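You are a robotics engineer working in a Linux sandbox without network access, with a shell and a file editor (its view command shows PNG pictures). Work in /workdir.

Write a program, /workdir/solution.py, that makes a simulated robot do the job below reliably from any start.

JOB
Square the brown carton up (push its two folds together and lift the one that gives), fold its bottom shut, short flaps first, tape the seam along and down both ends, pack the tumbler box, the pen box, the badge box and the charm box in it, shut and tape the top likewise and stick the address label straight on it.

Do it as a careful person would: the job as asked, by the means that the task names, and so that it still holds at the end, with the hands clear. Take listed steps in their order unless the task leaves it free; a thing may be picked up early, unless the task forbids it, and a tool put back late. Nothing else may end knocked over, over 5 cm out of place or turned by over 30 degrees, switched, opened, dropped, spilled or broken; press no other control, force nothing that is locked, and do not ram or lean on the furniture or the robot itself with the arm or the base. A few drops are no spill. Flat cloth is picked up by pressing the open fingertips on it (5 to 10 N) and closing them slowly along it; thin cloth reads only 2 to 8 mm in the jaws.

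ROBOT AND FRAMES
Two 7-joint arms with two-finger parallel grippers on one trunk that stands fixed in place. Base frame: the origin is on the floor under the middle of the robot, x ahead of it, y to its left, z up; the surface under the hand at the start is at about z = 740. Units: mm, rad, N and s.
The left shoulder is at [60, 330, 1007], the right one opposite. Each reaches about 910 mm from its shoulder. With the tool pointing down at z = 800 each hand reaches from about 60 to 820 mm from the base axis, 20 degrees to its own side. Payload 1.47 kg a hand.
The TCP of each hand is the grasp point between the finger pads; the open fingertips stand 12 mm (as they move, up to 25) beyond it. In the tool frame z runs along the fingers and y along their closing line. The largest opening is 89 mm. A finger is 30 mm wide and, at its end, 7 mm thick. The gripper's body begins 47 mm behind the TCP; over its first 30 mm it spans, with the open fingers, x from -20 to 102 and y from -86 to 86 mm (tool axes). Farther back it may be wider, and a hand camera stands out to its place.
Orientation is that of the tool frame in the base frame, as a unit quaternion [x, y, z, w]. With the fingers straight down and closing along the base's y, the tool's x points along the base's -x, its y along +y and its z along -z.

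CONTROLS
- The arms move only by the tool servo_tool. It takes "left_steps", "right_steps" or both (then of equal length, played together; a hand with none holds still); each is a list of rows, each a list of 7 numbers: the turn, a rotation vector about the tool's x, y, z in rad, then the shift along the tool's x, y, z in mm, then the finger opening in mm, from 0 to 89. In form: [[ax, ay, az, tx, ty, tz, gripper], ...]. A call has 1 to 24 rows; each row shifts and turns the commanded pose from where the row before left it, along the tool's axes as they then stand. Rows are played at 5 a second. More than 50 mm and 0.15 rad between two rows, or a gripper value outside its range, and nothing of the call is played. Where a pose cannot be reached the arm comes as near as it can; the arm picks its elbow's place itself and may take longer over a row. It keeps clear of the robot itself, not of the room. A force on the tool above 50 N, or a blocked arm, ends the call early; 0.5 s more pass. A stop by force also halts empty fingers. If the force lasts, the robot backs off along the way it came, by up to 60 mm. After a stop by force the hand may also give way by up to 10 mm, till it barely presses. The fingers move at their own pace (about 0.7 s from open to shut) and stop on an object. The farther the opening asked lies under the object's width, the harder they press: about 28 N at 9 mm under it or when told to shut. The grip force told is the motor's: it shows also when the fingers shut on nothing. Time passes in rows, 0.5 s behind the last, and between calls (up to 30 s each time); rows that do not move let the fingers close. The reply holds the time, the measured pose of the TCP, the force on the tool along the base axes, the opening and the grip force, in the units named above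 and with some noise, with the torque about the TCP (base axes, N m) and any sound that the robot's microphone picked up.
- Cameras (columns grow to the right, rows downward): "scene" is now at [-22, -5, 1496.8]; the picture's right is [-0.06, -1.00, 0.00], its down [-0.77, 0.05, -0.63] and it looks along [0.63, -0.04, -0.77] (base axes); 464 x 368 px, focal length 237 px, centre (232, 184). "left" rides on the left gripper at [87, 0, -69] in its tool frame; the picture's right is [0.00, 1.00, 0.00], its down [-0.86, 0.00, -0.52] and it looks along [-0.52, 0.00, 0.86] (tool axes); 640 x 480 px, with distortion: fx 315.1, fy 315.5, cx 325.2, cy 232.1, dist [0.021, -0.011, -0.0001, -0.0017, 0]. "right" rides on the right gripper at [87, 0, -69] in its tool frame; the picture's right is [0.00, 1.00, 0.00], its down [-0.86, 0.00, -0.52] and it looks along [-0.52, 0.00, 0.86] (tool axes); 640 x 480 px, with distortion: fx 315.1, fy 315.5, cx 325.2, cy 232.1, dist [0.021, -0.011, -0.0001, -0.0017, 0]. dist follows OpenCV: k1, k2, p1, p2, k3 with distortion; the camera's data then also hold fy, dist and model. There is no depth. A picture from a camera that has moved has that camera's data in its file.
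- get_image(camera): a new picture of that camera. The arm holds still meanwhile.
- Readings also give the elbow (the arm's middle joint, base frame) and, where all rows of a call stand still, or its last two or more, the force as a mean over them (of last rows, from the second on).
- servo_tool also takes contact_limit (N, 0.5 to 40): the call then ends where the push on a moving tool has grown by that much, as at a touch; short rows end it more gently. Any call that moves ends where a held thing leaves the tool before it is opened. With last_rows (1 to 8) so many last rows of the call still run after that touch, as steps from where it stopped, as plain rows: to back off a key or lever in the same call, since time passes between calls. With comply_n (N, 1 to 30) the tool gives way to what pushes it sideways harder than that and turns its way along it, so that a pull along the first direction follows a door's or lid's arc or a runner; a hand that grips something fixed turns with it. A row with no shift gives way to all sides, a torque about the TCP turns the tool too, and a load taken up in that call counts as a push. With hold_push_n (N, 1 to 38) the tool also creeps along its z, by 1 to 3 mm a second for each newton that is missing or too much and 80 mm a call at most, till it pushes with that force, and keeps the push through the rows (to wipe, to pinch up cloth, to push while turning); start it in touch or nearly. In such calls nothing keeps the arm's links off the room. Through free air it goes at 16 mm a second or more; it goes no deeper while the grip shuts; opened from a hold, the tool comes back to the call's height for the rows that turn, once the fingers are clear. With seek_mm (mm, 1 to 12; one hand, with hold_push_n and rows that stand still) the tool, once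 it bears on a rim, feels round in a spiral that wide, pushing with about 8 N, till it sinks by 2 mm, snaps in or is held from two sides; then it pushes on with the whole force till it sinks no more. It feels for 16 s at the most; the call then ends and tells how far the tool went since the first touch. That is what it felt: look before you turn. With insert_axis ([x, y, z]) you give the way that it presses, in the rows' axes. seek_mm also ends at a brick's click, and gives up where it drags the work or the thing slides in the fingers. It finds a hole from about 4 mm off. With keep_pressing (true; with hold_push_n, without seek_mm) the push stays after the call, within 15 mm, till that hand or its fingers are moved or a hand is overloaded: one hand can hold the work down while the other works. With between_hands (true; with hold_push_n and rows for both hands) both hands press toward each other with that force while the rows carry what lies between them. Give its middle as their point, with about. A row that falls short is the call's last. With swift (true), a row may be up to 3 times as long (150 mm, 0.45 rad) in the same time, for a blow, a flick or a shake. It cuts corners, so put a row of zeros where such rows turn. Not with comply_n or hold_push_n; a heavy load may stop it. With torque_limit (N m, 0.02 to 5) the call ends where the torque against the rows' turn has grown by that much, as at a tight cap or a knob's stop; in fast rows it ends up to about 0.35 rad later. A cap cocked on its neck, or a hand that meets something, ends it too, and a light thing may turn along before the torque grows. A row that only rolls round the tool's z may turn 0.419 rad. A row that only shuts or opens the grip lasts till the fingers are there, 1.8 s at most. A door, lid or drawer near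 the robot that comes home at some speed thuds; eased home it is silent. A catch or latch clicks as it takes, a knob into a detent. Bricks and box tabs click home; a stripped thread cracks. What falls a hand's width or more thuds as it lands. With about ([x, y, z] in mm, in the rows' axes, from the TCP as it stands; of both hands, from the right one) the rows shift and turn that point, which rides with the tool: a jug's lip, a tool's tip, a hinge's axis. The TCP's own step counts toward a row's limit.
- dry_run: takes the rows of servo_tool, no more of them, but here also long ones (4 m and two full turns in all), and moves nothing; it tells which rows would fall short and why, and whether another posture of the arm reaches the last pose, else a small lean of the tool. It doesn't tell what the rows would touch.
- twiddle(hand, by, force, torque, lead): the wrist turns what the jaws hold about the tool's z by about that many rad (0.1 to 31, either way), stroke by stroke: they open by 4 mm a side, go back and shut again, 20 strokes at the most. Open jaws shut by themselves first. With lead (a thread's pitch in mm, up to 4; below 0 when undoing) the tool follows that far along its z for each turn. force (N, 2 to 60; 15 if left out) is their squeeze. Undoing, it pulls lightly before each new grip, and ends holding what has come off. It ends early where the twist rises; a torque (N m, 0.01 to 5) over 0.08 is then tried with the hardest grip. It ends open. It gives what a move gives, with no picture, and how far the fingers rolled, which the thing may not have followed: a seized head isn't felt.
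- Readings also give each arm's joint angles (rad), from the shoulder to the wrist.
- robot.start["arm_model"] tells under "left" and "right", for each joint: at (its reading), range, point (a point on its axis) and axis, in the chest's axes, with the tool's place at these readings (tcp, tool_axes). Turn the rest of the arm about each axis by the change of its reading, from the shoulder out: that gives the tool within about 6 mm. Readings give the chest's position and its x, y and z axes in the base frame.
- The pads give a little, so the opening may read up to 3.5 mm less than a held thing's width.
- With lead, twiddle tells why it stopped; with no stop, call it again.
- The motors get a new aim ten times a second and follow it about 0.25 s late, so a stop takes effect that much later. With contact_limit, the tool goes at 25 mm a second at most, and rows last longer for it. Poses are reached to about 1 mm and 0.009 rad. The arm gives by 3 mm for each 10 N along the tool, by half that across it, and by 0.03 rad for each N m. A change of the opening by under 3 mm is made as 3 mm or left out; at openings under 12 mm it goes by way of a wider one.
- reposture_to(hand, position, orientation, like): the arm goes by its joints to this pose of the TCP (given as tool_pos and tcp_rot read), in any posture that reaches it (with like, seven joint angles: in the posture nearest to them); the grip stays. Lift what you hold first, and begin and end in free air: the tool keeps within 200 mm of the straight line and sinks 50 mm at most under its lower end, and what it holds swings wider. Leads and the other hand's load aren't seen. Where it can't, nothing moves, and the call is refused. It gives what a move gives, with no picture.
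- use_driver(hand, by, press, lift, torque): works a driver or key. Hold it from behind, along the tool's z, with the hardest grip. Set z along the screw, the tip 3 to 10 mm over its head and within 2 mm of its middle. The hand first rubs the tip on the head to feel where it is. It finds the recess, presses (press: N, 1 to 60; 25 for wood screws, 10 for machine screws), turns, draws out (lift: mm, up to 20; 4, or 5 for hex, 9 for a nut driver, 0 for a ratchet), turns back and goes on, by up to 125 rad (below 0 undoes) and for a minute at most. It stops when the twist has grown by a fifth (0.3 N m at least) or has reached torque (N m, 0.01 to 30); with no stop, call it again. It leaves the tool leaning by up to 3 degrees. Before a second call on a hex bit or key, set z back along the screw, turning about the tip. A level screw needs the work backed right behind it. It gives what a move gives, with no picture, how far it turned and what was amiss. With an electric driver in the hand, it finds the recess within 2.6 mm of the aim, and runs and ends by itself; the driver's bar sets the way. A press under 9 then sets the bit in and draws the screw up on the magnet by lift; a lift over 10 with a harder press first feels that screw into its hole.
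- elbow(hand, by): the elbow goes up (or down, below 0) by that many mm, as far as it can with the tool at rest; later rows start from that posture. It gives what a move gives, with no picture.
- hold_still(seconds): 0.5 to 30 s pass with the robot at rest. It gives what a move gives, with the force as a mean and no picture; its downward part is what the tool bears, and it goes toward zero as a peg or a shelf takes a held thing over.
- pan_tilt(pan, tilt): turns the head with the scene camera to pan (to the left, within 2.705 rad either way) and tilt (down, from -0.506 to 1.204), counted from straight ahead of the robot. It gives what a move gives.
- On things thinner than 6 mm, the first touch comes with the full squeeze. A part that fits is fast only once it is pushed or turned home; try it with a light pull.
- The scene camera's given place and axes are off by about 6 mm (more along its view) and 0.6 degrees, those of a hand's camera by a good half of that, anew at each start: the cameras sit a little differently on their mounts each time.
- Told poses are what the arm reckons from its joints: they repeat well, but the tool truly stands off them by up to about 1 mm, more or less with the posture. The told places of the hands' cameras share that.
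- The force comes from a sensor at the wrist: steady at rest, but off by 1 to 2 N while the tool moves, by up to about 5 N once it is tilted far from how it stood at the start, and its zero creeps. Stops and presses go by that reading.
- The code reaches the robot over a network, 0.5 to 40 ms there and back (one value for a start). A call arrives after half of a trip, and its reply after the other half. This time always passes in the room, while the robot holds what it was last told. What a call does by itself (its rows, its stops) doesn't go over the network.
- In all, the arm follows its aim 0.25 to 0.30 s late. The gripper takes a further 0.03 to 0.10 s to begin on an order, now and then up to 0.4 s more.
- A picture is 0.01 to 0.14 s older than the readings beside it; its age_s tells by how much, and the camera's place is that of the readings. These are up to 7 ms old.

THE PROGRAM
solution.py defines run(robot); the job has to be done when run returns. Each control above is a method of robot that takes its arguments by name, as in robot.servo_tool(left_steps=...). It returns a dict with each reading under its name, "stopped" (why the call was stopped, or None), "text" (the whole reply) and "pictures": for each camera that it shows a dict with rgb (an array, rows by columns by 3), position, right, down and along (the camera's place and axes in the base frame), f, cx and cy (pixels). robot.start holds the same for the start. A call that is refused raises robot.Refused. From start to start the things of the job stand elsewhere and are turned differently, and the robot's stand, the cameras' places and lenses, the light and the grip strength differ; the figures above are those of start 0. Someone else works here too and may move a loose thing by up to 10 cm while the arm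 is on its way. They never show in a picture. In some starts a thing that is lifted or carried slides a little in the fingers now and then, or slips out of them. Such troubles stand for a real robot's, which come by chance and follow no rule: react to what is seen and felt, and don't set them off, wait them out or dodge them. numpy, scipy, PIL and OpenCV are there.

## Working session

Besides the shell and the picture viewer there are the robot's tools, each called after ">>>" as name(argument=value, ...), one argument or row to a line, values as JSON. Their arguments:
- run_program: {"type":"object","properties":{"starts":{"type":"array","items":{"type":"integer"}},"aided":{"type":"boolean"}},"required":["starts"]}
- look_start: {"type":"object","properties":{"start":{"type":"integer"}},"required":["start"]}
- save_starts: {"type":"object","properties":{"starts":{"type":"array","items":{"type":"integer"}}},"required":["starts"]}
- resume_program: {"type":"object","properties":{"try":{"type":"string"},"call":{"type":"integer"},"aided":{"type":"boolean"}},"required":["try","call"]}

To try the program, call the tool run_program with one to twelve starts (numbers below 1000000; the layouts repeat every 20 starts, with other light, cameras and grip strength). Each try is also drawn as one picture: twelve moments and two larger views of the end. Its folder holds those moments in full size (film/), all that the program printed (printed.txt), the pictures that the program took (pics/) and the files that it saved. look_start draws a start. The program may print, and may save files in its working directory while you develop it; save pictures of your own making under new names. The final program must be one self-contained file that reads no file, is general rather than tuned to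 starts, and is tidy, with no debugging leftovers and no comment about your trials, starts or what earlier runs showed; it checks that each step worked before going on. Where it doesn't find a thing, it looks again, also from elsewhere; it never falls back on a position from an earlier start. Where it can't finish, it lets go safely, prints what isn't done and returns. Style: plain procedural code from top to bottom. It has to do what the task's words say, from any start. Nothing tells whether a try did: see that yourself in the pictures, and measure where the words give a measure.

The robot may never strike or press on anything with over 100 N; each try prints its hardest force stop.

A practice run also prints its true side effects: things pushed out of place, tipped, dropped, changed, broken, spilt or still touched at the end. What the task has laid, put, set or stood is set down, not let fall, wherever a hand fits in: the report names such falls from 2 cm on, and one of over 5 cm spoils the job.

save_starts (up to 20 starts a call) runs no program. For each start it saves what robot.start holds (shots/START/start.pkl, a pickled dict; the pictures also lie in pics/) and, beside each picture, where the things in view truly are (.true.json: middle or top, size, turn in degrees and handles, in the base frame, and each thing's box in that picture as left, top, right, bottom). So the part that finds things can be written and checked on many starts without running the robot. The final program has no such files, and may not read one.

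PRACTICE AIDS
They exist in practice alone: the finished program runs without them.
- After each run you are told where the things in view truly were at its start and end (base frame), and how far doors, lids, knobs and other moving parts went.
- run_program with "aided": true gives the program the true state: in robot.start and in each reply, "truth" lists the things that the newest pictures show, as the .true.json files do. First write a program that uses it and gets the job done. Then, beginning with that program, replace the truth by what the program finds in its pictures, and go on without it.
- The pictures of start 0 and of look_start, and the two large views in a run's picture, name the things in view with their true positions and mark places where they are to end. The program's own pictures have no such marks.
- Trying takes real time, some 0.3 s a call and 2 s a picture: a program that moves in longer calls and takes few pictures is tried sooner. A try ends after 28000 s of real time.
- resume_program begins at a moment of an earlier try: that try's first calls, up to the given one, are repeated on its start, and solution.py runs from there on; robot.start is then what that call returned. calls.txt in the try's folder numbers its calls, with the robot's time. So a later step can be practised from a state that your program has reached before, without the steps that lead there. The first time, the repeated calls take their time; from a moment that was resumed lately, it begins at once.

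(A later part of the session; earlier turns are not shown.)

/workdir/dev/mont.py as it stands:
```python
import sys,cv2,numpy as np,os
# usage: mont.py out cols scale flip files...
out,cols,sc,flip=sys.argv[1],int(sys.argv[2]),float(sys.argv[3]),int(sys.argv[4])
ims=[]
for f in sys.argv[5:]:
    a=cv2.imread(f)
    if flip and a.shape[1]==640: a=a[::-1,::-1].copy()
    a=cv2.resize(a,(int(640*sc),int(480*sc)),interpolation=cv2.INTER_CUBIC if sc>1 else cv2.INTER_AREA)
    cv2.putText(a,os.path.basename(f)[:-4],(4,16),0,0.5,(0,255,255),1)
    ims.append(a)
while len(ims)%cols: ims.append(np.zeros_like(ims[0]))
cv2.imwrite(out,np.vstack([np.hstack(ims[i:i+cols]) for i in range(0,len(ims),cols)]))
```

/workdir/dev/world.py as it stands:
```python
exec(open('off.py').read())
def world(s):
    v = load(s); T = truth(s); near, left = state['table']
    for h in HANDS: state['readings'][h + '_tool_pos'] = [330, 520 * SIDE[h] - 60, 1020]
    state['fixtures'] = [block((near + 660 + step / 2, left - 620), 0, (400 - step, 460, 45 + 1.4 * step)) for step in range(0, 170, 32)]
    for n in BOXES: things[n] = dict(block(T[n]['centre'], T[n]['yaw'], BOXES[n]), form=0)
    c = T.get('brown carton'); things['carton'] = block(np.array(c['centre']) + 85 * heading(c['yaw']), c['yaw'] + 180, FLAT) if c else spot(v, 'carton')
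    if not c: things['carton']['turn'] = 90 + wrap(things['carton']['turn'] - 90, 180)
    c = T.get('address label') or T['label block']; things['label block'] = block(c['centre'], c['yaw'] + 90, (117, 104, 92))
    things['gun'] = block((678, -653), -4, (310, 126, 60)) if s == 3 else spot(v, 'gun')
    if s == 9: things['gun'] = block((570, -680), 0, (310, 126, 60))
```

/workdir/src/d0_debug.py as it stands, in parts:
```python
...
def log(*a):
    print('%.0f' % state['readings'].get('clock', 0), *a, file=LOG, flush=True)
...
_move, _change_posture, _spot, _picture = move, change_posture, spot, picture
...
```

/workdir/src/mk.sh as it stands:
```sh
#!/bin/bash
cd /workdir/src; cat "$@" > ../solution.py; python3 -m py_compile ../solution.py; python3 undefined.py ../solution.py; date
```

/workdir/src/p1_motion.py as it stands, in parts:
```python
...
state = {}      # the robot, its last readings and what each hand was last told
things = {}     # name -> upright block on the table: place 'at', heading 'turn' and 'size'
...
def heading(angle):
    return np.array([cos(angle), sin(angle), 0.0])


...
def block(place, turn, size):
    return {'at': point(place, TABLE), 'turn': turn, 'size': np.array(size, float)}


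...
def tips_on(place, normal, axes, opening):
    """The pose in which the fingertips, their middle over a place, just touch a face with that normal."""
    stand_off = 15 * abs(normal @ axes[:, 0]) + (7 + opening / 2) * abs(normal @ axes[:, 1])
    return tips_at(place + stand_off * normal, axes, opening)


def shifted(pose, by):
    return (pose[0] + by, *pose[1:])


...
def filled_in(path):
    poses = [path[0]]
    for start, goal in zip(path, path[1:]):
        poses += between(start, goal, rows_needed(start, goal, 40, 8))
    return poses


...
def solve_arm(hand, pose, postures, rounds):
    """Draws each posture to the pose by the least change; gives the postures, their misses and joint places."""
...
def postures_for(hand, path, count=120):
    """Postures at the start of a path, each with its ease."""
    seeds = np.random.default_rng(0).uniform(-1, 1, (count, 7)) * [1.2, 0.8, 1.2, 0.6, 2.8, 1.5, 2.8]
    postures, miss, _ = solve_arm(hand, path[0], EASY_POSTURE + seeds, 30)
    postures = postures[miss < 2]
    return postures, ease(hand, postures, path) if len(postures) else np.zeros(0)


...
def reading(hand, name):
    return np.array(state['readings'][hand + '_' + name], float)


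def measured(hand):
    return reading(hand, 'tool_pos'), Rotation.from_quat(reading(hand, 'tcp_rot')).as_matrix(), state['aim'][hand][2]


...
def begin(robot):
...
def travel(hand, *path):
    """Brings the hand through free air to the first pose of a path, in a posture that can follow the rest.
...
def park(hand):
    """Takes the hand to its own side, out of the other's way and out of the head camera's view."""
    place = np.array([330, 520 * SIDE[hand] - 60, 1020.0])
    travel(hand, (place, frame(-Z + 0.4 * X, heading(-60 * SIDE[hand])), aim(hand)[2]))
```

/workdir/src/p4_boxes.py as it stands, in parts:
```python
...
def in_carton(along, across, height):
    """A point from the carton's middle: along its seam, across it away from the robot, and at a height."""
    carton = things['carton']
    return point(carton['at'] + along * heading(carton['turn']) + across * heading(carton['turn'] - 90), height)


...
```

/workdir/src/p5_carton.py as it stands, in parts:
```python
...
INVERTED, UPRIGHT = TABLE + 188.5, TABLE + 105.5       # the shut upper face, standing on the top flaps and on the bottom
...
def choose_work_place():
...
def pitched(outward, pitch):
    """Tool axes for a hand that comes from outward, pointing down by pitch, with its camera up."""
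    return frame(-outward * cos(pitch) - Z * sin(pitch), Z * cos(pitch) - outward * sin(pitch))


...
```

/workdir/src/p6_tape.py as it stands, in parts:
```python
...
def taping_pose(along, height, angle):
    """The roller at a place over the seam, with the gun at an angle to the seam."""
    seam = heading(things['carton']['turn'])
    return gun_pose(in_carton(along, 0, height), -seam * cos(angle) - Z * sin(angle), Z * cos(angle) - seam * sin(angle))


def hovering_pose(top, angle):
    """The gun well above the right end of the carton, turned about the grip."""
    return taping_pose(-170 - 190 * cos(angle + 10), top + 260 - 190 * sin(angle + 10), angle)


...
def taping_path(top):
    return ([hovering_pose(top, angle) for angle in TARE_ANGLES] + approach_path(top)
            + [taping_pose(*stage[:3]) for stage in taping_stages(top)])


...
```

```bash
cd /workdir; cut -c1-800 runs/036_start3/log.txt
```

```text
4 travel<park l [ 330  460 1020] F[-0.3  1.2 -1.5] w88.8  
11 change_posture<change_posture r [ 330 -580 1020] F[0.3 0.1 0.1] w88.8  
11 POSTURE right [-1.  -0.6  0.7  2.3  0.4  1.4  2.6] [-0.5 -0.6 -0.4  2.5  0.1  1.  -1.9] 
12 run<<module> r [ 330 -580 1100] F[0.1 0.2 0.1] w88.8  
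```

```bash
cd /workdir; cat > dev/r3.py <<'E'
def dry(hand, poses):
    poses = [measured(hand)] + poses
    rows = [np.r_[Rotation.from_matrix(a[1].T @ b[1]).as_rotvec(), a[1].T @ (b[0] - a[0]), b[2]].tolist() for a, b in zip(poses, poses[1:])]
    return state['robot'].dry_run(**{hand + '_steps': rows})['text'][:330].replace('\n', ' | ')
def run(robot):
    begin(robot); state['table'] = 300, 400
    park('left'); park('right')
    things['carton'] = block((505, -228), 120, (247, 177, 20))
    for top in (INVERTED, UPRIGHT):
      travel('left', tips_on(in_carton(75, 66, top), Z, pitched(heading(things['carton']['turn'] - 40), 35), 0))
      for droop in (12, 0, -10):
       try:
        state['gun slip'] = 6, droop
        path = taping_path(top)
        log('TILT', 30 + droop, top, travel('right', *path))
        for part in (path[:4], path[4:11], path[11:17], path[17:22], path[22:]):
            r = _move({'right': part}); log('  ', reading('right', 'joint angles').round(2).tolist(), r or '')
        p = path[-1]
        log('wrist', p[0] - 247 * p[1][:, 2], reading('right', 'elbow'))
        log('out', dry('right', [taping_pose(124 + d, top - 48, 12) for d in range(10, 130, 10)]))
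        log('-x', dry('right', [shifted(p, -d * X) for d in range(10, 130, 10)]))
        log('+z', dry('right', [shifted(p, d * Z) for d in range(20, 260, 20)]))
        _move({'right': [shifted(p, 120 * Z), taping_pose(40, top + 80, 36), hovering_pose(top, 60)]})
       except (RuntimeError, robot.Refused) as e: log(e)
E
cd src; ./mk.sh p[1-8]_*.py d0_debug.py ../dev/r3.py
```

```text
undefined Spy line 1579
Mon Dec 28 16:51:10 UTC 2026
```

>>> run_program(
  starts=[3],
  aided=true,
)

```text
start 3: the program ran to its end; ended at 134 s after 59 calls; force stops 0; side effects: none; picture: runs/037_start3/film.png
truly, at the start (base frame, mm): brown carton middle [521.0, -339.0, 742.0], turned -9.0 degrees; tumbler box middle [607.0, 193.0, 768.0], turned 175.0 degrees; brown carton inside top [514.0, -383.0, 828.0], turned -9.0 degrees; pen box middle [525.0, -36.0, 752.0], turned -20.0 degrees; badge box middle [538.0, 88.0, 755.0], turned 104.0 degrees; charm box middle [678.0, -153.0, 752.0], turned -145.0 degrees; address label middle [705.0, 17.0, 830.0], turned -108.0 degrees; brown carton left bottom flap middle [472.0, -423.0, 749.0], turned to 0.0 degrees (shut 90.0, open 0.0); brown carton left wall middle [486.0, -334.0, 749.0], turned to 2.0 degrees (shut 90.0, open 0.0); brown carton front bottom flap middle [506.0, -432.0, 742.0], turned to 0.0 degrees (shut 90.0, open 0.0); brown carton left top flap middle [500.0, -245.0, 749.0], turned to 0.0 degrees (shut 90.0, open 0.0); label block middle [705.0, 17.0, 785.0], turned -108.0 degrees; brown carton front top flap middle [536.0, -247.0, 742.0], turned to 0.0 degrees (shut 90.0, open 0.0); brown carton back bottom flap middle [674.0, -459.0, 752.0], turned to 0.0 degrees (shut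 90.0, open 0.0); brown carton back wall middle [689.0, -366.0, 752.0], turned to 178.0 degrees (shut 90.0, open 0.0); brown carton back top flap middle [703.0, -273.0, 752.0], turned to 0.0 degrees (shut 90.0, open 0.0)
truly, at the end (base frame, mm): brown carton middle [521.0, -339.0, 742.0], turned -9.0 degrees; tumbler box middle [607.0, 193.0, 768.0], turned 175.0 degrees; brown carton inside top [514.0, -383.0, 828.0], turned -9.0 degrees; pen box middle [525.0, -36.0, 752.0], turned -20.0 degrees; badge box middle [538.0, 88.0, 755.0], turned 104.0 degrees; charm box middle [678.0, -153.0, 752.0], turned -145.0 degrees; address label middle [705.0, 17.0, 830.0], turned -108.0 degrees; brown carton left top flap middle [500.0, -245.0, 749.0], turned to 0.0 degrees (shut 90.0, open 0.0); brown carton front top flap middle [536.0, -247.0, 742.0], turned to 0.0 degrees (shut 90.0, open 0.0); label block middle [705.0, 17.0, 785.0], turned -108.0 degrees; brown carton left wall middle [486.0, -334.0, 749.0], turned to 2.0 degrees (shut 90.0, open 0.0); brown carton back top flap middle [703.0, -273.0, 752.0], turned to 0.0 degrees (shut 90.0, open 0.0); brown carton right top flap middle [738.0, -283.0, 745.0], turned to -0.0 degrees (shut 90.0, open 0.0); brown carton back wall middle [689.0, -366.0, 752.0], turned to 178.0 degrees (shut 90.0, open 0.0); brown carton left bottom flap middle [472.0, -423.0, 749.0], turned to 0.0 degrees (shut 90.0, open 0.0); brown carton front bottom flap middle [506.0, -432.0, 742.0], turned to 0.0 degrees (shut 90.0, open 0.0)
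truly, parts that move: brown carton left bottom flap turns from 90 (shut) to 0 (open) degrees: 0 at the start, 0 to 0 on the way, 0 at the end; brown carton left wall turns from 90 (shut) to 0 (open) degrees: 2 at the start, 2 to 2 on the way, 2 at the end; brown carton front bottom flap turns from 90 (shut) to 0 (open) degrees: 0 at the start, 0 to 0 on the way, 0 at the end; brown carton left top flap turns from 90 (shut) to 0 (open) degrees: 0 at the start, 0 to 0 on the way, 0 at the end; brown carton front top flap turns from 90 (shut) to 0 (open) degrees: 0 at the start, 0 to 0 on the way, 0 at the end; brown carton back bottom flap turns from 90 (shut) to 0 (open) degrees: 0 at the start, 0 to 0 on the way, 0 at the end; brown carton back wall turns from 90 (shut) to 0 (open) degrees: 178 at the start, 178 to 178 on the way, 178 at the end; brown carton back top flap turns from 90 (shut) to 0 (open) degrees: 0 at the start, 0 to 0 on the way, 0 at the end
```

```bash
cd /workdir; cut -c1-400 runs/037_start3/log.txt
```

```text
4 travel<park l [ 330  460 1020] F[-0.4  1.3 -1.2] w88.8  
11 change_posture<change_posture r [ 330 -580 1020] F[ 0.3  0.  -0.1] w88.8  
11 POSTURE right [-1.  -0.6  0.7  2.3  0.4  1.4  2.6] [-0.5 -0.6 -0.4  2.5  0.1  1.  -1.9] 
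15 travel<run l [ 528 -110  955] F[-1.   1.6  0.7] w0.0  
20 change_posture<change_posture r [ 586 -372 1190] F[-0.2 -0.1 -0.5] w0.0  
20 POSTURE right [-0.5 -0.6 -0.4  2.5  0.1  1.  -1.9] [-0.1 -0.3  0.2  2.5  0.6 -0.5  1.3] 
20 TILT 42 928.5 None
25    [-0.7, 0.1, 0.18, 1.66, 1.13, 1.58, 2.42] 
28    [-0.72, 0.63, 0.12, 1.38, 1.05, 1.54, 2.17] 
31    [-0.48, -0.62, 0.43, 2.38, 0.97, 0.77, 2.05] 
34    [-0.41, -1.34, 1.07, 2.49, 0.81, 0.66, 2.55] 
36    [-0.32, -1.34, 1.37, 2.5, 0.23, 0.52, 3.06] the right arm fell short
36 wrist [106.2  93.7 987.8] [-191.9 -192.1 1083.9]
36 out right hand would fall short: row 1, 2, 3, 4, 5, 6, 7, 8, 9, 10, 11, 12 (row 1: the arm would meet the robot's body; short by 94.0 mm and 0.244 rad; no clear posture reaches the last pose from here; it does with the tool turned by [-0.052, -0.244, -0.035] rad about the base axes)
36 -x right hand would fall short: row 1, 2, 3, 4, 5, 6, 7, 8, 9, 10, 11, 12 (row 1: the arm would meet the robot's body; short by 97.0 mm and 0.244 rad; another posture of the arm reaches the last pose)
36 +z right hand would fall short: row 1, 2, 3, 4, 5, 6, 7, 8, 9, 10, 11, 12 (row 1: the arm would meet the robot's body; short by 76.0 mm and 0.244 rad; another posture of the arm reaches the last pose)
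42 change_posture<change_posture r [ 586 -371 1191] F[-0.1 -0.3 -0.4] w0.0  
42 POSTURE right [-0.3 -1.3  1.4  2.5  0.2  0.5  3.1] [ 1.1 -0.6 -0.8  2.5  0.6 -0.6  0.8] 
42 TILT 30 928.5 None
46    [-0.08, -0.05, -0.43, 1.9, 1.29, 1.38, 2.33] 
49    [-0.31, 0.55, -0.44, 1.62, 1.46, 1.59, 1.99] 
52    [0.1, -0.6, 0.03, 2.52, 1.06, 0.39, 1.89] 
54    [-0.23, -1.16, 1.1, 2.66, 0.84, 0.23, 2.52] 
57    [-0.27, -1.71, 1.74, 2.55, 0.61, 0.33, 2.94] 
57 wrist [100.3  43.1 979.1] [-205.1 -203.1  958. ]
57 out right hand would fall short: row 3, 6, 7, 8, 9, 10, 11, 12 (row 3: the arm would meet the robot's body; short by 9.0 mm and 0.0 rad; another posture of the arm reaches the last pose)
57 -x every row is in reach
57 +z every row is in reach
66 change_posture<change_posture r [ 586 -372 1191] F[-0.1 -0.6 -0.5] w0.0  
66 POSTURE right [ 0.5 -0.5 -0.5  2.3  0.5  0.2  1.7] [ 0.1 -0.4 -0.2  2.3  2.3  0.3 -0.6] 
66 TILT 20 928.5 None
70    [0.2, -0.19, -0.62, 2.06, 1.37, 1.14, 2.25] 
73    [-0.05, 0.54, -0.74, 1.8, 1.72, 1.62, 1.9] 
76    [0.42, -0.63, -0.2, 2.55, 1.48, 0.2, 1.42] 
79    [-0.2, -0.88, 1.14, 2.44, 2.35, -0.17, 0.93] 
82    [-0.23, -1.83, 1.87, 2.59, 1.26, 0.18, 2.47] 
82 wrist [103.7   0.9 971. ] [-201.1 -217.   918. ]
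82 out right hand would fall short: row 11, 12 (row 11: the arm would meet the robot's body; short by 10.0 mm and 0.0 rad; another posture of the arm reaches the last pose)
82 -x every row is in reach
82 +z every row is in reach
87 travel<run l [ 527 -110  872] F[-0.9  1.1  0.7] w0.0  
87 the right arm finds no posture for its next move
90 travel<run r [ 585 -371 1106] F[-0.3 -0.3 -0.1] w0.0  
90 TILT 30 845.5 None
94    [1.16, -0.38, -1.49, 2.06, 1.04, 1.02, 2.25] 
98    [1.78, -0.92, -2.14, 1.71, 0.68, 0.93, 2.12] 
100    [0.83, -0.62, -0.55, 2.68, 1.05, -0.05, 1.74] 
103    [1.01, -0.03, 0.3, 2.56, 1.45, -1.0, 1.72] 
105    [1.56, 0.9, -0.07, 2.11, 1.53, -1.41, 1.62] 
105 wrist [100.3  43.1 896.1] [  67.1  -67.9 1149. ]
105 out every row is in reach
105 -x every row is in reach
105 +z every row is in reach
113 change_posture<change_posture r [ 586 -371 1107] F[-0.2 -0.7 -0.4] w0.0  
113 POSTURE right [ 0.6 -0.4 -0.6  2.4  1.2  0.   1.1] [ 0.2 -0.4 -0.3  2.4  2.5  0.5 -0.9] 
113 TILT 20 845.5 None
118    [0.45, -0.12, -0.9, 2.18, 1.48, 1.14, 2.03] 
121    [0.01, 0.77, -0.84, 1.81, 1.88, 1.74, 1.78] 
124    [0.64, -0.54, -0.45, 2.57, 2.11, 0.2, 0.68] 
128    [-0.34, -1.03, 1.27, 2.51, 3.06, 0.01, 0.37] 
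132    [-0.19, -1.95, 2.08, 2.53, 1.2, 0.19, 2.76] 
132 wrist [103.7   0.9 888. ] [-189.8 -235.9  876. ]
132 out every row is in reach
132 -x every row is in reach
132 +z every row is in reach
```

```bash
cd /workdir/dev; cat > g3.py <<'E'
exec(open('world.py').read())
np.set_printoptions(precision=2)
def follow(q, path):
    out=[]
    for pose in filled_in(path):
        q, miss, j = solve_arm('right', pose, q, 3); out.append(q[0])
    return np.array(out), j[0]
world(3); choose_work_place(); print(state['work place']); things.pop('gun')
for top in (INVERTED,UPRIGHT):
    things['carton']=block(state['work place'],120,(247,177,top-740))
    for t in (5,12,20,26,32):
        state['gun slip']=4,t-30; p=taping_path(top)
        q,sc=postures_for('right',p,200)
        for i in np.argsort(-sc)[[0,5,15]]:
            Q,j=follow(q[i:i+1],p)
            print(top,t,'%.2f'%sc[i],q[i],Q[-1],'elbow',j[3].round(),'min|j6| %.2f'%abs(Q[:,5]).min())
E
python3 g3.py
```

```text
[ 500. -230.  740.]
928.5 5 0.31 [ 1.31 -1.06 -1.28  2.04 -2.7  -0.15 -2.74] [ 1.92 -0.08 -0.64  2.76 -2.25  1.3  -1.74] elbow [  83. -302. 1302.] min|j6| 0.00
928.5 5 0.25 [ 1.2  -1.07 -1.19  2.51 -0.19 -0.25  1.07] [ 1.79  0.61 -0.42  2.63  0.98 -1.39  1.96] elbow [  35. -123. 1219.] min|j6| 0.00
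928.5 5 0.10 [ 1.2  -1.03 -1.26  2.48 -0.54 -0.25  1.39] [ 1.38  0.57 -0.02  2.6   0.92 -1.56  1.81] elbow [  99. -132. 1226.] min|j6| 0.00
928.5 12 0.36 [ 1.19 -0.96 -1.05  2.54  0.25 -0.38  0.8 ] [ 1.94  0.64 -0.49  2.54  1.2  -1.25  1.86] elbow [   8. -124. 1215.] min|j6| 0.01
928.5 12 0.30 [-0.55 -0.44  0.27  2.37  2.05  0.73 -0.25] [-0.35 -1.66  1.82  2.37  2.64 -0.1   0.95] elbow [-196. -182.  969.] min|j6| 0.03
928.5 12 0.22 [ 1.22 -1.01 -1.23  2.15 -2.55 -0.01 -2.83] [ 1.47 -0.02 -0.12  2.69 -2.04  1.29 -1.79] elbow [  71. -286. 1301.] min|j6| 0.01
928.5 20 0.50 [-0.3  -0.44  0.15  2.34  2.18  0.43 -0.38] [-0.48 -1.39  1.93  2.3   2.24 -0.36  1.25] elbow [-177. -153. 1040.] min|j6| 0.02
928.5 20 0.50 [-0.24 -0.43  0.1   2.33  2.19  0.41 -0.4 ] [-0.47 -1.41  1.91  2.29  2.3  -0.35  1.19] elbow [-178. -153. 1036.] min|j6| 0.00
928.5 20 0.50 [-0.1  -0.43 -0.01  2.32  2.21  0.37 -0.45] [-0.47 -1.44  1.89  2.27  2.4  -0.34  1.09] elbow [-179. -154. 1030.] min|j6| 0.01
928.5 26 0.22 [ 0.   -0.41 -0.05  2.26  2.45  0.2  -0.69] [-0.23 -1.74  1.79  2.6   0.81  0.25  2.8 ] elbow [-208. -215.  945.] min|j6| 0.00
928.5 26 0.21 [-0.11 -0.42  0.04  2.27  2.41  0.23 -0.61] [-0.23 -1.75  1.79  2.6   0.82  0.26  2.79] elbow [-207. -216.  944.] min|j6| 0.00
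928.5 26 0.18 [-0.25 -0.42  0.16  2.29  2.36  0.27 -0.52] [-0.22 -1.78  1.79  2.59  0.88  0.28  2.75] elbow [-206. -217.  935.] min|j6| 0.03
928.5 32 0.19 [-0.6  -0.47  0.51  2.27  2.42  0.22 -0.44] [-0.24 -1.79  1.73  2.53  0.72  0.43  2.86] elbow [-203. -211.  936.] min|j6| 0.04
928.5 32 0.17 [ 1.02 -0.55 -0.78  2.51  0.66 -0.63  0.88] [-0.25 -1.76  1.73  2.54  0.68  0.42  2.89] elbow [-205. -210.  944.] min|j6| 0.07
928.5 32 0.14 [-0.47 -0.44  0.39  2.25  2.5   0.18 -0.56] [-0.25 -1.76  1.73  2.54  0.68  0.41  2.89] elbow [-205. -210.  944.] min|j6| 0.02
845.5 5 0.09 [ 1.31 -0.86 -1.63  2.49 -1.   -0.56  1.73] [ 2.11  1.09 -0.63  2.56  1.1  -1.17  2.35] elbow [ -57.  -74. 1104.] min|j6| 0.02
845.5 5 0.00 [ 0.5  -0.38 -0.75  2.44  2.03  0.71 -0.65] [ 2.89  1.94 -1.13  2.34  3.05 -0.02  0.87] elbow [-185. -218.  880.] min|j6| 0.01
845.5 5 0.00 [ 1.34 -1.32 -1.42  2.2  -2.68 -0.03 -3.05] [ 2.98 -1.05 -1.97  2.78 -2.95  2.   -2.22] elbow [ 329. -326. 1135.] min|j6| 0.03
845.5 12 0.21 [ 1.28 -1.21 -1.35  2.27 -2.84  0.11 -2.76] [ 2.39  0.56 -0.99  2.59 -1.92  1.02 -1.4 ] elbow [ -41. -176. 1241.] min|j6| 0.02
845.5 12 0.16 [ 1.27 -0.78 -1.49  2.61 -0.56 -0.62  1.44] [ 1.84  0.93 -0.37  2.44  1.22 -1.31  2.05] elbow [   9.  -70. 1143.] min|j6| 0.01
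845.5 12 0.11 [ 1.71  0.7  -2.15  2.55  2.33  1.22 -0.21] [ 2.79  1.82 -1.1   2.28  2.66 -0.16  1.19] elbow [-185. -190.  913.] min|j6| 0.02
845.5 20 0.30 [ 1.35 -0.93 -1.26  2.67  0.18 -0.73  0.81] [ 2.28  1.13 -0.71  2.33  1.62 -0.85  1.9 ] elbow [ -97.  -93. 1095.] min|j6| 0.02
845.5 20 0.28 [-0.88 -0.46  0.64  2.5   2.39  0.75 -0.46] [-0.5  -1.65  2.02  2.16  2.67 -0.34  1.04] elbow [-173. -150.  963.] min|j6| 0.00
845.5 20 0.25 [ 1.88  0.69 -2.19  2.54  2.4   0.95 -0.23] [ 2.6   1.52 -1.    2.24  2.19 -0.41  1.52] elbow [-169. -140.  993.] min|j6| 0.00
845.5 26 0.45 [-0.82 -0.47  0.65  2.48  2.52  0.58 -0.54] [-0.64 -1.46  2.12  2.09  2.41 -0.53  1.2 ] elbow [-149. -119. 1014.] min|j6| 0.01
845.5 26 0.36 [-0.58 -0.4   0.44  2.46  2.56  0.52 -0.68] [-0.6  -1.55  2.02  2.05  2.69 -0.48  0.93] elbow [-156. -126.  990.] min|j6| 0.02
845.5 26 0.22 [ 1.95  0.7  -2.19  2.52  2.47  0.76 -0.25] [ 2.34  1.23 -0.82  2.17  1.96 -0.73  1.57] elbow [-114.  -97. 1072.] min|j6| 0.02
845.5 32 0.43 [-0.97 -0.55  0.83  2.45  2.63  0.49 -0.5 ] [-0.96 -1.12  2.44  2.05  2.   -0.9   1.44] elbow [ -73.  -80. 1098.] min|j6| 0.00
845.5 32 0.37 [-0.81 -0.47  0.7   2.43  2.69  0.44 -0.65] [-0.88 -1.2   2.34  2.03  2.12 -0.81  1.36] elbow [ -93.  -85. 1079.] min|j6| 0.02
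845.5 32 0.03 [ 0.88 -0.25 -0.94  2.68  0.   -0.82  1.59] [-0.22 -1.87  1.93  2.47  0.78  0.44  3.03] elbow [-197. -222.  902.] min|j6| 0.01
```

```bash
cd /workdir/dev; cat > g3.py <<'E'
exec(open('world.py').read())
np.set_printoptions(precision=2)
def follow(q, path):
    body=np.full(len(q),999.); j6=np.full(len(q),9.)
    for pose in filled_in(path):
        q, miss, j = solve_arm('right', pose, q, 3)
        body=np.minimum(body,np.linalg.norm(j[:,3,:2]-[-100,0],axis=1)); j6=np.minimum(j6,abs(q[:,5]))
    return q, j, body, j6
world(3); choose_work_place(); things.pop('gun')
for turn in (90,100,110,120):
  for top in (INVERTED,UPRIGHT):
    things['carton']=block(state['work place'],turn,(247,177,top-740))
    for t in (18,30,42):
        state['gun slip']=4,t-30; p=taping_path(top)
        q,sc=postures_for('right',p,200)
        Q,j,body,j6=follow(q,p)
        tot=np.minimum(sc,(body-200)/200); i=np.argmax(tot)
        print(turn,top,t,'%.2f'%sc[i],q[i],Q[i],'elbow',j[i,3].round(),'body %.0f j6 %.2f n %d'%(body[i],j6[i],(tot>0.15).sum()))
E
python3 g3.py; cat w1.py | head -40
```

```text
90 928.5 18 0.31 [-0.43 -0.72  0.23  2.44 -2.75  0.08 -1.56] [ 1.22  0.54 -0.07  1.88 -1.58  1.43 -2.09] elbow [ 131. -148. 1231.] body 256 j6 0.02 n 12
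90 928.5 30 0.21 [ 0.63 -0.86 -0.43  2.6  -1.9   0.91 -2.75] [ 1.24  0.66 -0.08  1.66 -1.38  1.55 -2.21] elbow [ 136. -122. 1206.] body 266 j6 0.45 n 4
90 928.5 42 0.18 [ 0.83 -0.76 -0.43  2.52 -1.75  1.27 -2.76] [ 1.41  0.84 -0.36  1.4  -1.06  1.59 -2.36] elbow [ 118.  -86. 1167.] body 235 j6 0.78 n 2
90 845.5 18 0.32 [-0.04 -0.68 -0.08  2.69 -2.62  0.42 -1.84] [ 1.25  0.73 -0.1   1.83 -1.58  1.41 -1.96] elbow [ 140. -110. 1190.] body 264 j6 0.00 n 20
90 845.5 30 0.24 [-0.53 -0.72  0.42  2.64 -2.19  0.31 -1.95] [ 0.62  1.01  0.78  1.62 -1.89  2.01 -2.11] elbow [ 258. -144. 1130.] body 230 j6 0.04 n 0
90 845.5 42 0.05 [ 0.82 -0.69 -0.49  2.67 -1.87  1.25 -2.53] [ 1.5   1.04 -0.52  1.37 -0.89  1.46 -2.31] elbow [ 105.  -57. 1117.] body 211 j6 0.67 n 0
100 928.5 18 0.21 [ 0.13 -0.61 -0.28  2.38 -2.84  0.15 -1.77] [ 1.06  0.38  0.2   2.14 -1.73  1.46 -2.01] elbow [ 128. -189. 1260.] body 296 j6 0.03 n 5
100 928.5 30 0.20 [ 1.12 -0.53 -0.66  2.51  1.08 -1.04  0.71] [ 1.38  1.01 -0.15  1.38  1.78 -1.45  0.98] elbow [ 122.  -61. 1118.] body 230 j6 0.65 n 0
100 928.5 42 0.06 [ 0.99 -0.87 -0.63  2.51 -1.93  1.15 -2.84] [ 1.59  0.64 -0.41  1.74 -1.14  1.48 -2.25] elbow [  77. -117. 1214.] body 212 j6 0.92 n 0
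100 845.5 18 0.17 [ 0.41 -0.65 -0.55  2.6  -2.89  0.41 -1.87] [ 1.44  0.6  -0.22  2.08 -1.65  1.32 -1.83] elbow [  98. -126. 1221.] body 235 j6 0.01 n 5
100 845.5 30 0.33 [-0.52 -0.58  0.39  2.53 -2.71  0.28 -1.53] [ 0.78  0.76  0.57  1.91 -1.73  1.79 -1.97] elbow [ 205. -145. 1190.] body 260 j6 0.02 n 5
100 845.5 42 0.11 [ 1.4  -0.22 -0.98  2.56  1.12 -1.18  1.04] [ 1.37  1.54 -0.5   0.58  2.29 -1.55  0.64] elbow [143. -47. 969.] body 198 j6 0.82 n 0
110 928.5 18 0.34 [ 0.78 -0.74 -0.86  2.31 -2.72  0.16 -2.28] [ 1.08  0.21  0.24  2.38 -1.81  1.4  -1.92] elbow [ 101. -227. 1283.] body 303 j6 0.03 n 8
110 928.5 30 0.01 [ 1.16 -0.62 -0.77  2.51  0.92 -0.87  0.68] [ 1.13  0.83  0.31  1.83  1.46 -1.64  1.23] elbow [ 152.  -97. 1168.] body 271 j6 0.51 n 0
110 928.5 42 0.00 [ 1.27 -1.12 -0.85  2.49 -2.12  1.17 -3.03] [ 1.95  0.5  -0.68  2.04 -1.17  1.33 -2.17] elbow [  25. -154. 1245.] body 199 j6 1.17 n 0
110 845.5 18 0.16 [ 0.73 -0.26 -0.96  2.75 -0.31 -0.91  1.77] [ 1.33  0.95  0.05  2.01  1.32 -1.5   1.59] elbow [ 122.  -68. 1134.] body 232 j6 0.01 n 1
110 845.5 30 0.27 [ 0.36 -0.5  -0.46  2.49 -2.79  0.38 -1.88] [ 0.67  0.66  0.74  2.18 -1.81  1.81 -1.89] elbow [ 203. -171. 1214.] body 332 j6 0.01 n 4
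110 845.5 42 -0.14 [-0.2  -0.18  0.42  2.65  0.78 -0.83  1.37] [-0.58 -1.96  1.69  2.06  0.64  0.89  3.05] elbow [-136. -138.  891.] body 137 j6 0.01 n 0
120 928.5 18 0.23 [ 1.1  -0.82 -1.1   2.15 -2.82  0.04 -2.35] [ 0.65  0.02  0.74  2.62 -1.9   1.34 -1.85] elbow [  75. -274. 1299.] body 325 j6 0.02 n 8
120 928.5 30 0.16 [-0.33 -0.42  0.26  2.25  2.48  0.19 -0.6 ] [-0.24 -1.74  1.74  2.56  0.68  0.35  2.89] elbow [-207. -211.  949.] body 230 j6 0.01 n 5
120 928.5 42 0.07 [-0.19 -0.34  0.26  2.53  0.5  -0.48  1.45] [-0.32 -1.74  1.65  2.4   0.51  0.65  2.99] elbow [-197. -190.  953.] body 209 j6 0.03 n 0
120 845.5 18 0.17 [ 1.21 -1.07 -1.28  2.33 -2.89  0.22 -2.57] [ 1.86  0.35 -0.45  2.55 -1.87  1.28 -1.58] elbow [  41. -184. 1266.] body 232 j6 0.00 n 2
120 845.5 30 0.10 [ 1.39 -0.7  -1.22  2.65  0.37 -0.88  0.92] [ 1.36  0.9   0.13  2.13  1.44 -1.55  1.62] elbow [ 108.  -73. 1149.] body 220 j6 0.02 n 0
120 845.5 42 0.00 [-1.25 -0.84  1.14  2.4   2.61  0.38 -0.14] [-0.29 -1.9   1.83  2.34  0.69  0.7   3.05] elbow [-187. -203.  900.] body 186 j6 0.02 n 0
exec(open('world.py').read())
def best(hand, path): return '%.2f' % max(-1, max(postures_for(hand, path, 100)[1], default=-9))
def sq(st): return '/'.join(best(h, [squeeze_pose(h, *st[0], 150)] + [squeeze_pose(h, *x, 115) for x in st] + [squeeze_pose(h, *st[-1], 150)]) for h in HANDS)
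for s in map(int, sys.argv[1:]):
    world(s); t0 = time.time(); choose_work_place(); c = things['carton']; wp = state['work place']
    print(s, 'wp', wp[:2], 'room %.0f %.0f' % (gaps(room_at_work_place(), fixed_things()).min(), gaps(room_for_erecting(c), fixed_things()).min()), can_erect(c),
      'stand', sq(standing_stages(tube_of(c), c['turn'])), 'swiv', sq(swivelling_stages(wp - 20 * X, STAND_TURN)), 'flip', sq(flipping_stages(wp, 120)), end=' ')
    things['carton'] = block(wp, 120, (247, 177, 188)); state['gun slack'] = 0; rest = resting_gun_pose()
    print('gun', *[best('right', [over(rest), rest, raised('right', rest, 1000), taping_pose(-160, top + 45, 84)] + [taping_pose(*x[:3]) for x in taping_stages(top)]) for top in (INVERTED, UPRIGHT)], end=' ')
    def bring_both(pose_of, *st): print('/'.join(best(h, [pose_of(h, *x) for x in st]) for h in HANDS), end=' '); raise KeyError
    for top in (INVERTED, UPRIGHT):
        try: fold_short_flaps(top)
        except KeyError: pass
    print(flush=True)
```

```bash
cd /workdir; awk '/== pack_boxes/,/== fold_flaps/' runs/032_start0/log.txt | cut -c1-170 | grep -v "joints" | head -120
```

```text
457 == pack_boxes
457 == pack tumbler box 15 -4 747
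457 == move_aside tumbler box
457 == carry tumbler box left (0, 0, 0) 810
457 == seize left tumbler box (0, 0, 0)
461 travel<seize l [539 239 896] F[-0.2 -0.1  0.3] w78  
461 SPOT v18 tumbler box [536.2 240.4] 32.8 form 0 clear true [538.0, 242.0, 768.0] -148.0
463 seize<carry l [536 240 840] F[ 0.  -0.4  0.1] w78  
465 seize<carry l [536 240 787] F[-0.1 -0.1  0.3] w78  
467 set_jaws<seize l [536 240 787] F[-0.8 -0.5  0.3] w55  
468 seize<carry l [536 240 806] F[-0.2 -0.6 -1.7] w55  
469 seize<carry l [535 240 896] F[-0.2 -0.2 -2.1] w55  
469    -> seize True
471 travel<carry l [304 180 857] F[-0.2 -0.3 -2. ] w55  
471 == set_down left 65.0
474 set_down<carry l [304 179 798] F[-0.3 -0.4 -1.6] w55  
477 set_down<carry l [304 180 788] F[-0.4 -0.1 -1.9] w55  STOP stopped in row 10 (left hand): the force on the tool changed by as much as was asked; the commanded pose no
478 set_jaws<set_down l [304 180 788] F[-0.5 -0.3 -0.1] w64  
478    -> set_down 2.0
480 back_off<carry l [304 181 895] F[-0.5 -0.2 -0.1] w64  
481 back_off<carry l [304 180 895] F[-0.4 -0.3  0.1] w64  
481    -> carry True
485 travel<look l [ 261  208 1107] F[-0.6 -0.7 -0.1] w88  
485 SPOT v19 tumbler box [305.4 183.1] 90.3 form 0 clear true [304.0, 183.0, 768.0] -90.0
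485 == carry tumbler box right (180, 0, 0) 960
485 == seize right tumbler box (180, 0, 0)
487 travel<park l [ 330  461 1019] F[-0.4 -0.1  0.2] w88  
490 travel<seize r [304 184 895] F[0.  0.2 0. ] w78  
490 SPOT v20 tumbler box [303.9 182.4] 90.3 form 0 clear true [304.0, 183.0, 768.0] -90.0
492 seize<carry r [304 183 839] F[ 0.3 -0.1 -0.2] w78  
495 seize<carry r [304 183 786] F[ 0.2 -0.1 -0.2] w78  
496 set_jaws<seize r [304 183 786] F[1.  0.1 0.7] w55  
498 seize<carry r [303 184 807] F[ 0.2 -0.1 -2.2] w55  
499 seize<carry r [303 183 896] F[ 0.   0.  -2.2] w55  
499    -> seize True
503 travel<carry r [ 491 -218 1005] F[ 0.1  0.1 -2.4] w55  
503 == set_down right 65.0
512 set_down<carry r [ 491 -217  804] F[ 0.1  0.1 -2.2] w55  
514 set_down<carry r [ 491 -217  794] F[ 0.   0.  -2.2] w55  STOP stopped in row 10 (right hand): the force on the tool changed by as much as was asked; the commanded pos
515 set_jaws<set_down r [ 491 -217  794] F[ 0.1  0.1 -0.3] w64  
515    -> set_down 1.7
519 back_off<carry r [ 491 -216 1045] F[ 0.2  0.  -0.7] w64  
520 back_off<carry r [ 491 -216 1045] F[ 0.1  0.  -0.3] w64  
520    -> carry True
520 == inside tumbler box
522 travel<look r [ 452 -239 1088] F[-0.4 -0.3 -0.4] w88  
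522    -> inside True
524 == push_to_near_wall
526 travel<push_to_near_wall r [ 533 -193  984] F[-0.4  0.  -0.4] w0  
529 push_to_near_wall<pack_boxes r [ 533 -194  833] F[-0.1 -0.4 -0.4] w0  
531 push_to_near_wall<pack_boxes r [ 532 -194  808] F[-0.1 -0.3 -0.3] w0  
534 push_to_near_wall<pack_boxes r [ 483 -222  795] F[ 1.2 -0.3 -0.7] w0  
535 back_off<push_to_near_wall r [ 489 -218  800] F[ 0.2 -0.1 -0.4] w0  
536 back_off<push_to_near_wall r [ 489 -218  800] F[ 0.2 -0.2 -0.4] w0  
539 back_off<push_to_near_wall r [ 489 -218 1005] F[ 0.  -0.1 -0.4] w0  
540 back_off<push_to_near_wall r [ 489 -218 1005] F[ 0.1 -0.1 -0.5] w0  
540 == pack pen box -32 14 747
540 == carry pen box right (180, 0, -35) 960
540 == seize right pen box (180, 0, -35)
543 travel<seize r [383 122 877] F[ 0.  -0.4 -0.6] w54  
543 SPOT v22 pen box [389.5  82.8] 103.1 form 0 UNCLEAR true [388.0, 87.0, 752.0] -77.0
545 seize<carry r [384 121 804] F[ 0.4 -0.1 -0.1] w54  
547 seize<carry r [384 121 767] F[ 0.  -0.1 -0.3] w54  
549 set_jaws<seize r [384 121 768] F[-0.1 -0.6  3.1] w31  
550 seize<carry r [383 122 788] F[ 0.  -0.3 -1. ] w31  
551 seize<carry r [383 122 877] F[-0.1 -0.1 -1. ] w31  
551    -> seize True
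555 travel<carry r [ 514 -219  988] F[ 0.  -0.3 -0.9] w31  
555 == set_down right 41.0
564 set_down<carry r [ 513 -218  787] F[ 0.  -0.2 -0.9] w31  
566 set_down<carry r [ 514 -218  775] F[ 0.4 -0.2 -0.4] w31  STOP stopped in row 10 (right hand): the force on the tool changed by as much as was asked; the commanded pos
567 set_jaws<set_down r [ 513 -218  775] F[-0.7 -0.6  0.3] w39  
567    -> set_down -0.0
571 back_off<carry r [ 513 -219 1028] F[-0.3 -0.6 -0.5] w40  
572 back_off<carry r [ 513 -219 1028] F[ 0.  -0.3 -0.4] w40  
572    -> carry True
572 == inside pen box
574 travel<look r [ 452 -240 1089] F[-0.1 -0.2 -0.5] w89  
574    -> inside True
576 == pack badge box 82 14 747
576 == move_aside badge box
576 == carry badge box left (0, 0, 0) 810
576 == seize left badge box (0, 0, 0)
578 travel<park r [ 330 -581 1019] F[-0.2 -0.7  0.1] w89  
582 travel<seize l [618 -75 875] F[-0.3 -0.6  0.6] w78  
582 SPOT v24 badge box [620.2 -76.1] 20.4 form 0 clear true [618.0, -77.0, 755.0] 21.0
584 seize<carry l [620 -77 805] F[-0.6 -0.1 -0.1] w78  
586 seize<carry l [620 -76 765] F[-0.4 -0.3  0.2] w78  
587 set_jaws<seize l [620 -76 765] F[-0.3 -0.5  0.6] w55  
588 seize<carry l [620 -76 786] F[-0.4 -0.6 -0.4] w55  
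590 seize<carry l [619 -76 874] F[-0.3 -0.4 -0.7] w55  
590    -> seize True
594 travel<carry l [394 120 835] F[-0.3 -0.3 -0.7] w55  
594 == set_down left 65.0
597 set_down<carry l [394 120 777] F[-0.4 -0.5 -0.4] w55  
600 set_down<carry l [394 120 765] F[-0.8  0.2  0.6] w55  STOP stopped in row 11 (left hand): the force on the tool changed by as much as was asked; the commanded pose no
600 set_jaws<set_down l [394 120 765] F[-0.6 -0.3  0.2] w65  
600    -> set_down -0.1
603 back_off<carry l [394 120 876] F[-0.2  0.   0.2] w65  
603 back_off<carry l [394 119 876] F[-0.4 -0.2  0.1] w65  
603    -> carry True
605 travel<look l [ 350  147 1001] F[-0.5 -0.3  0.1] w89  
605 SPOT v25 badge box [393.6 119.4] 0.7 form 0 clear true [392.0, 120.0, 755.0] 1.0
605 == carry badge box right (0, 15, 0) 960
605 == seize right badge box (0, 15, 0)
608 travel<park l [ 332  459 1020] F[ 0.  -0.9  0.1] w89  
614 travel<seize r [428 120 874] F[ 0.1  0.  -0.4] w78  
614 SPOT v26 badge box [395.7 119.9] 0.0 form 0 clear true [392.0, 120.0, 755.0] 1.0
616 seize<carry r [411 120 807] F[ 0.1 -0.1 -0.2] w78  
618 seize<carry r [400 120 769] F[ 0.1 -0.1 -0.4] w78  
619 set_jaws<seize r [400 120 769] F[ 0.1 -0.1 -0.2] w55  
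620 seize<carry r [406 120 788] F[ 0.3 -0.1 -0.8] w55  
622 seize<carry r [428 119 874] F[ 0.1  0.1 -1. ] w55  
622    -> seize True
625 travel<carry r [ 476 -156  989] F[-0.1  0.1 -1. ] w55  
625 == set_down right 65.0
630 set_down<carry r [ 478 -155  883] F[ 0.2 -0.1 -0.8] w55  STOP stopped in row 4 (right hand): the force on the tool changed by as much as was asked; the commanded pose
631 set_jaws<set_down r [ 477 -155  883] F[-0.1 -0.3 -0.1] w65 : thud 
631    -> set_down 107.7
634 back_off<carry r [ 477 -154 1028] F[ 0.  -0.1 -0.3] w65  
```

```bash
cd /workdir; awk '/== pack_boxes/,/== fold_flaps/' runs/032_start0/log.txt | cut -c1-170 | grep -v "joints" | tail -n +121 | head -30;  python3 dev/mont.py tmp/m.png 2 1 0 runs/032_start0/v23.png runs/032_start0/v27.png runs/032_start0/v29.png runs/032_start0/v17.png; grep -n "SPOT v17" runs/032_start0/log.txt
```

```text
634 back_off<carry r [ 477 -154 1028] F[ 0.  -0.1 -0.4] w65  
634    -> carry True
634 == inside badge box
637 travel<look r [ 452 -238 1089] F[-0.4 -0.1 -0.4] w89  
637    -> inside True
638 == pack charm box 72 14 777.0
638 == carry charm box right (0, 15, 0) 960
638 == seize right charm box (0, 15, 0)
643 travel<seize r [493  39 874] F[ 0.   0.  -0.3] w70  
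643 SPOT v28 charm box [509.6  10.6] -58.1 form 0 clear true [511.0, 8.0, 752.0] 122.0
645 seize<carry r [499  23 804] F[ 0.  -0.1 -0.1] w70  
647 seize<carry r [505  14 768] F[-0.1 -0.2 -0.2] w70  
648 set_jaws<seize r [504  15 769] F[ 0.1 -0.1 -0.2] w47  
650 seize<carry r [502  19 788] F[-0.1 -0.1 -0.8] w47  
651 seize<carry r [490  39 875] F[ 0.  -0.3 -0.7] w47  
651    -> seize True
652 change_posture<change_posture r [ 492   41 1026] F[ 0.2 -0.4 -1.4] w47  
658 change_posture<change_posture r [ 481 -166  990] F[ 0.  -0.1 -0.7] w47  
658 POSTURE right [ 0.2  0.6  0.8  1.6 -0.7  1.3 -0.9] [ 0.4 -0.  -0.1  2.   0.3  1.2  1.2] 
658 == set_down right 57.0
666 set_down<carry r [ 482 -164  818] F[ 0.   0.  -0.7] w47  
669 set_down<carry r [ 482 -165  806] F[ 0.1 -0.4  0.3] w47  STOP stopped in row 12 (right hand): the force on the tool changed by as much as was asked; the commanded pos
670 set_jaws<set_down r [ 482 -164  805] F[-0.5 -0.2 -2.7] w56  
670    -> set_down -0.7
674 back_off<carry r [ 482 -163 1030] F[ 0.1  0.1 -0.4] w57  
674 back_off<carry r [ 482 -163 1030] F[ 0.2 -0.1 -0.2] w57  
674    -> carry True
674 == inside charm box
677 travel<look r [ 452 -239 1089] F[-0.4 -0.4 -0.5] w89  
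677    -> inside True
240:455 SPOT v17 carton [ 502.3 -228.2] 119.3 form 0 clear true [ 501.5 -231.   792. ] 120.0 kbf=90 ktf=1 kw=90 ftf=0 lbf=90 ltf=-0 lw=90 rtf=0 rw=90
```

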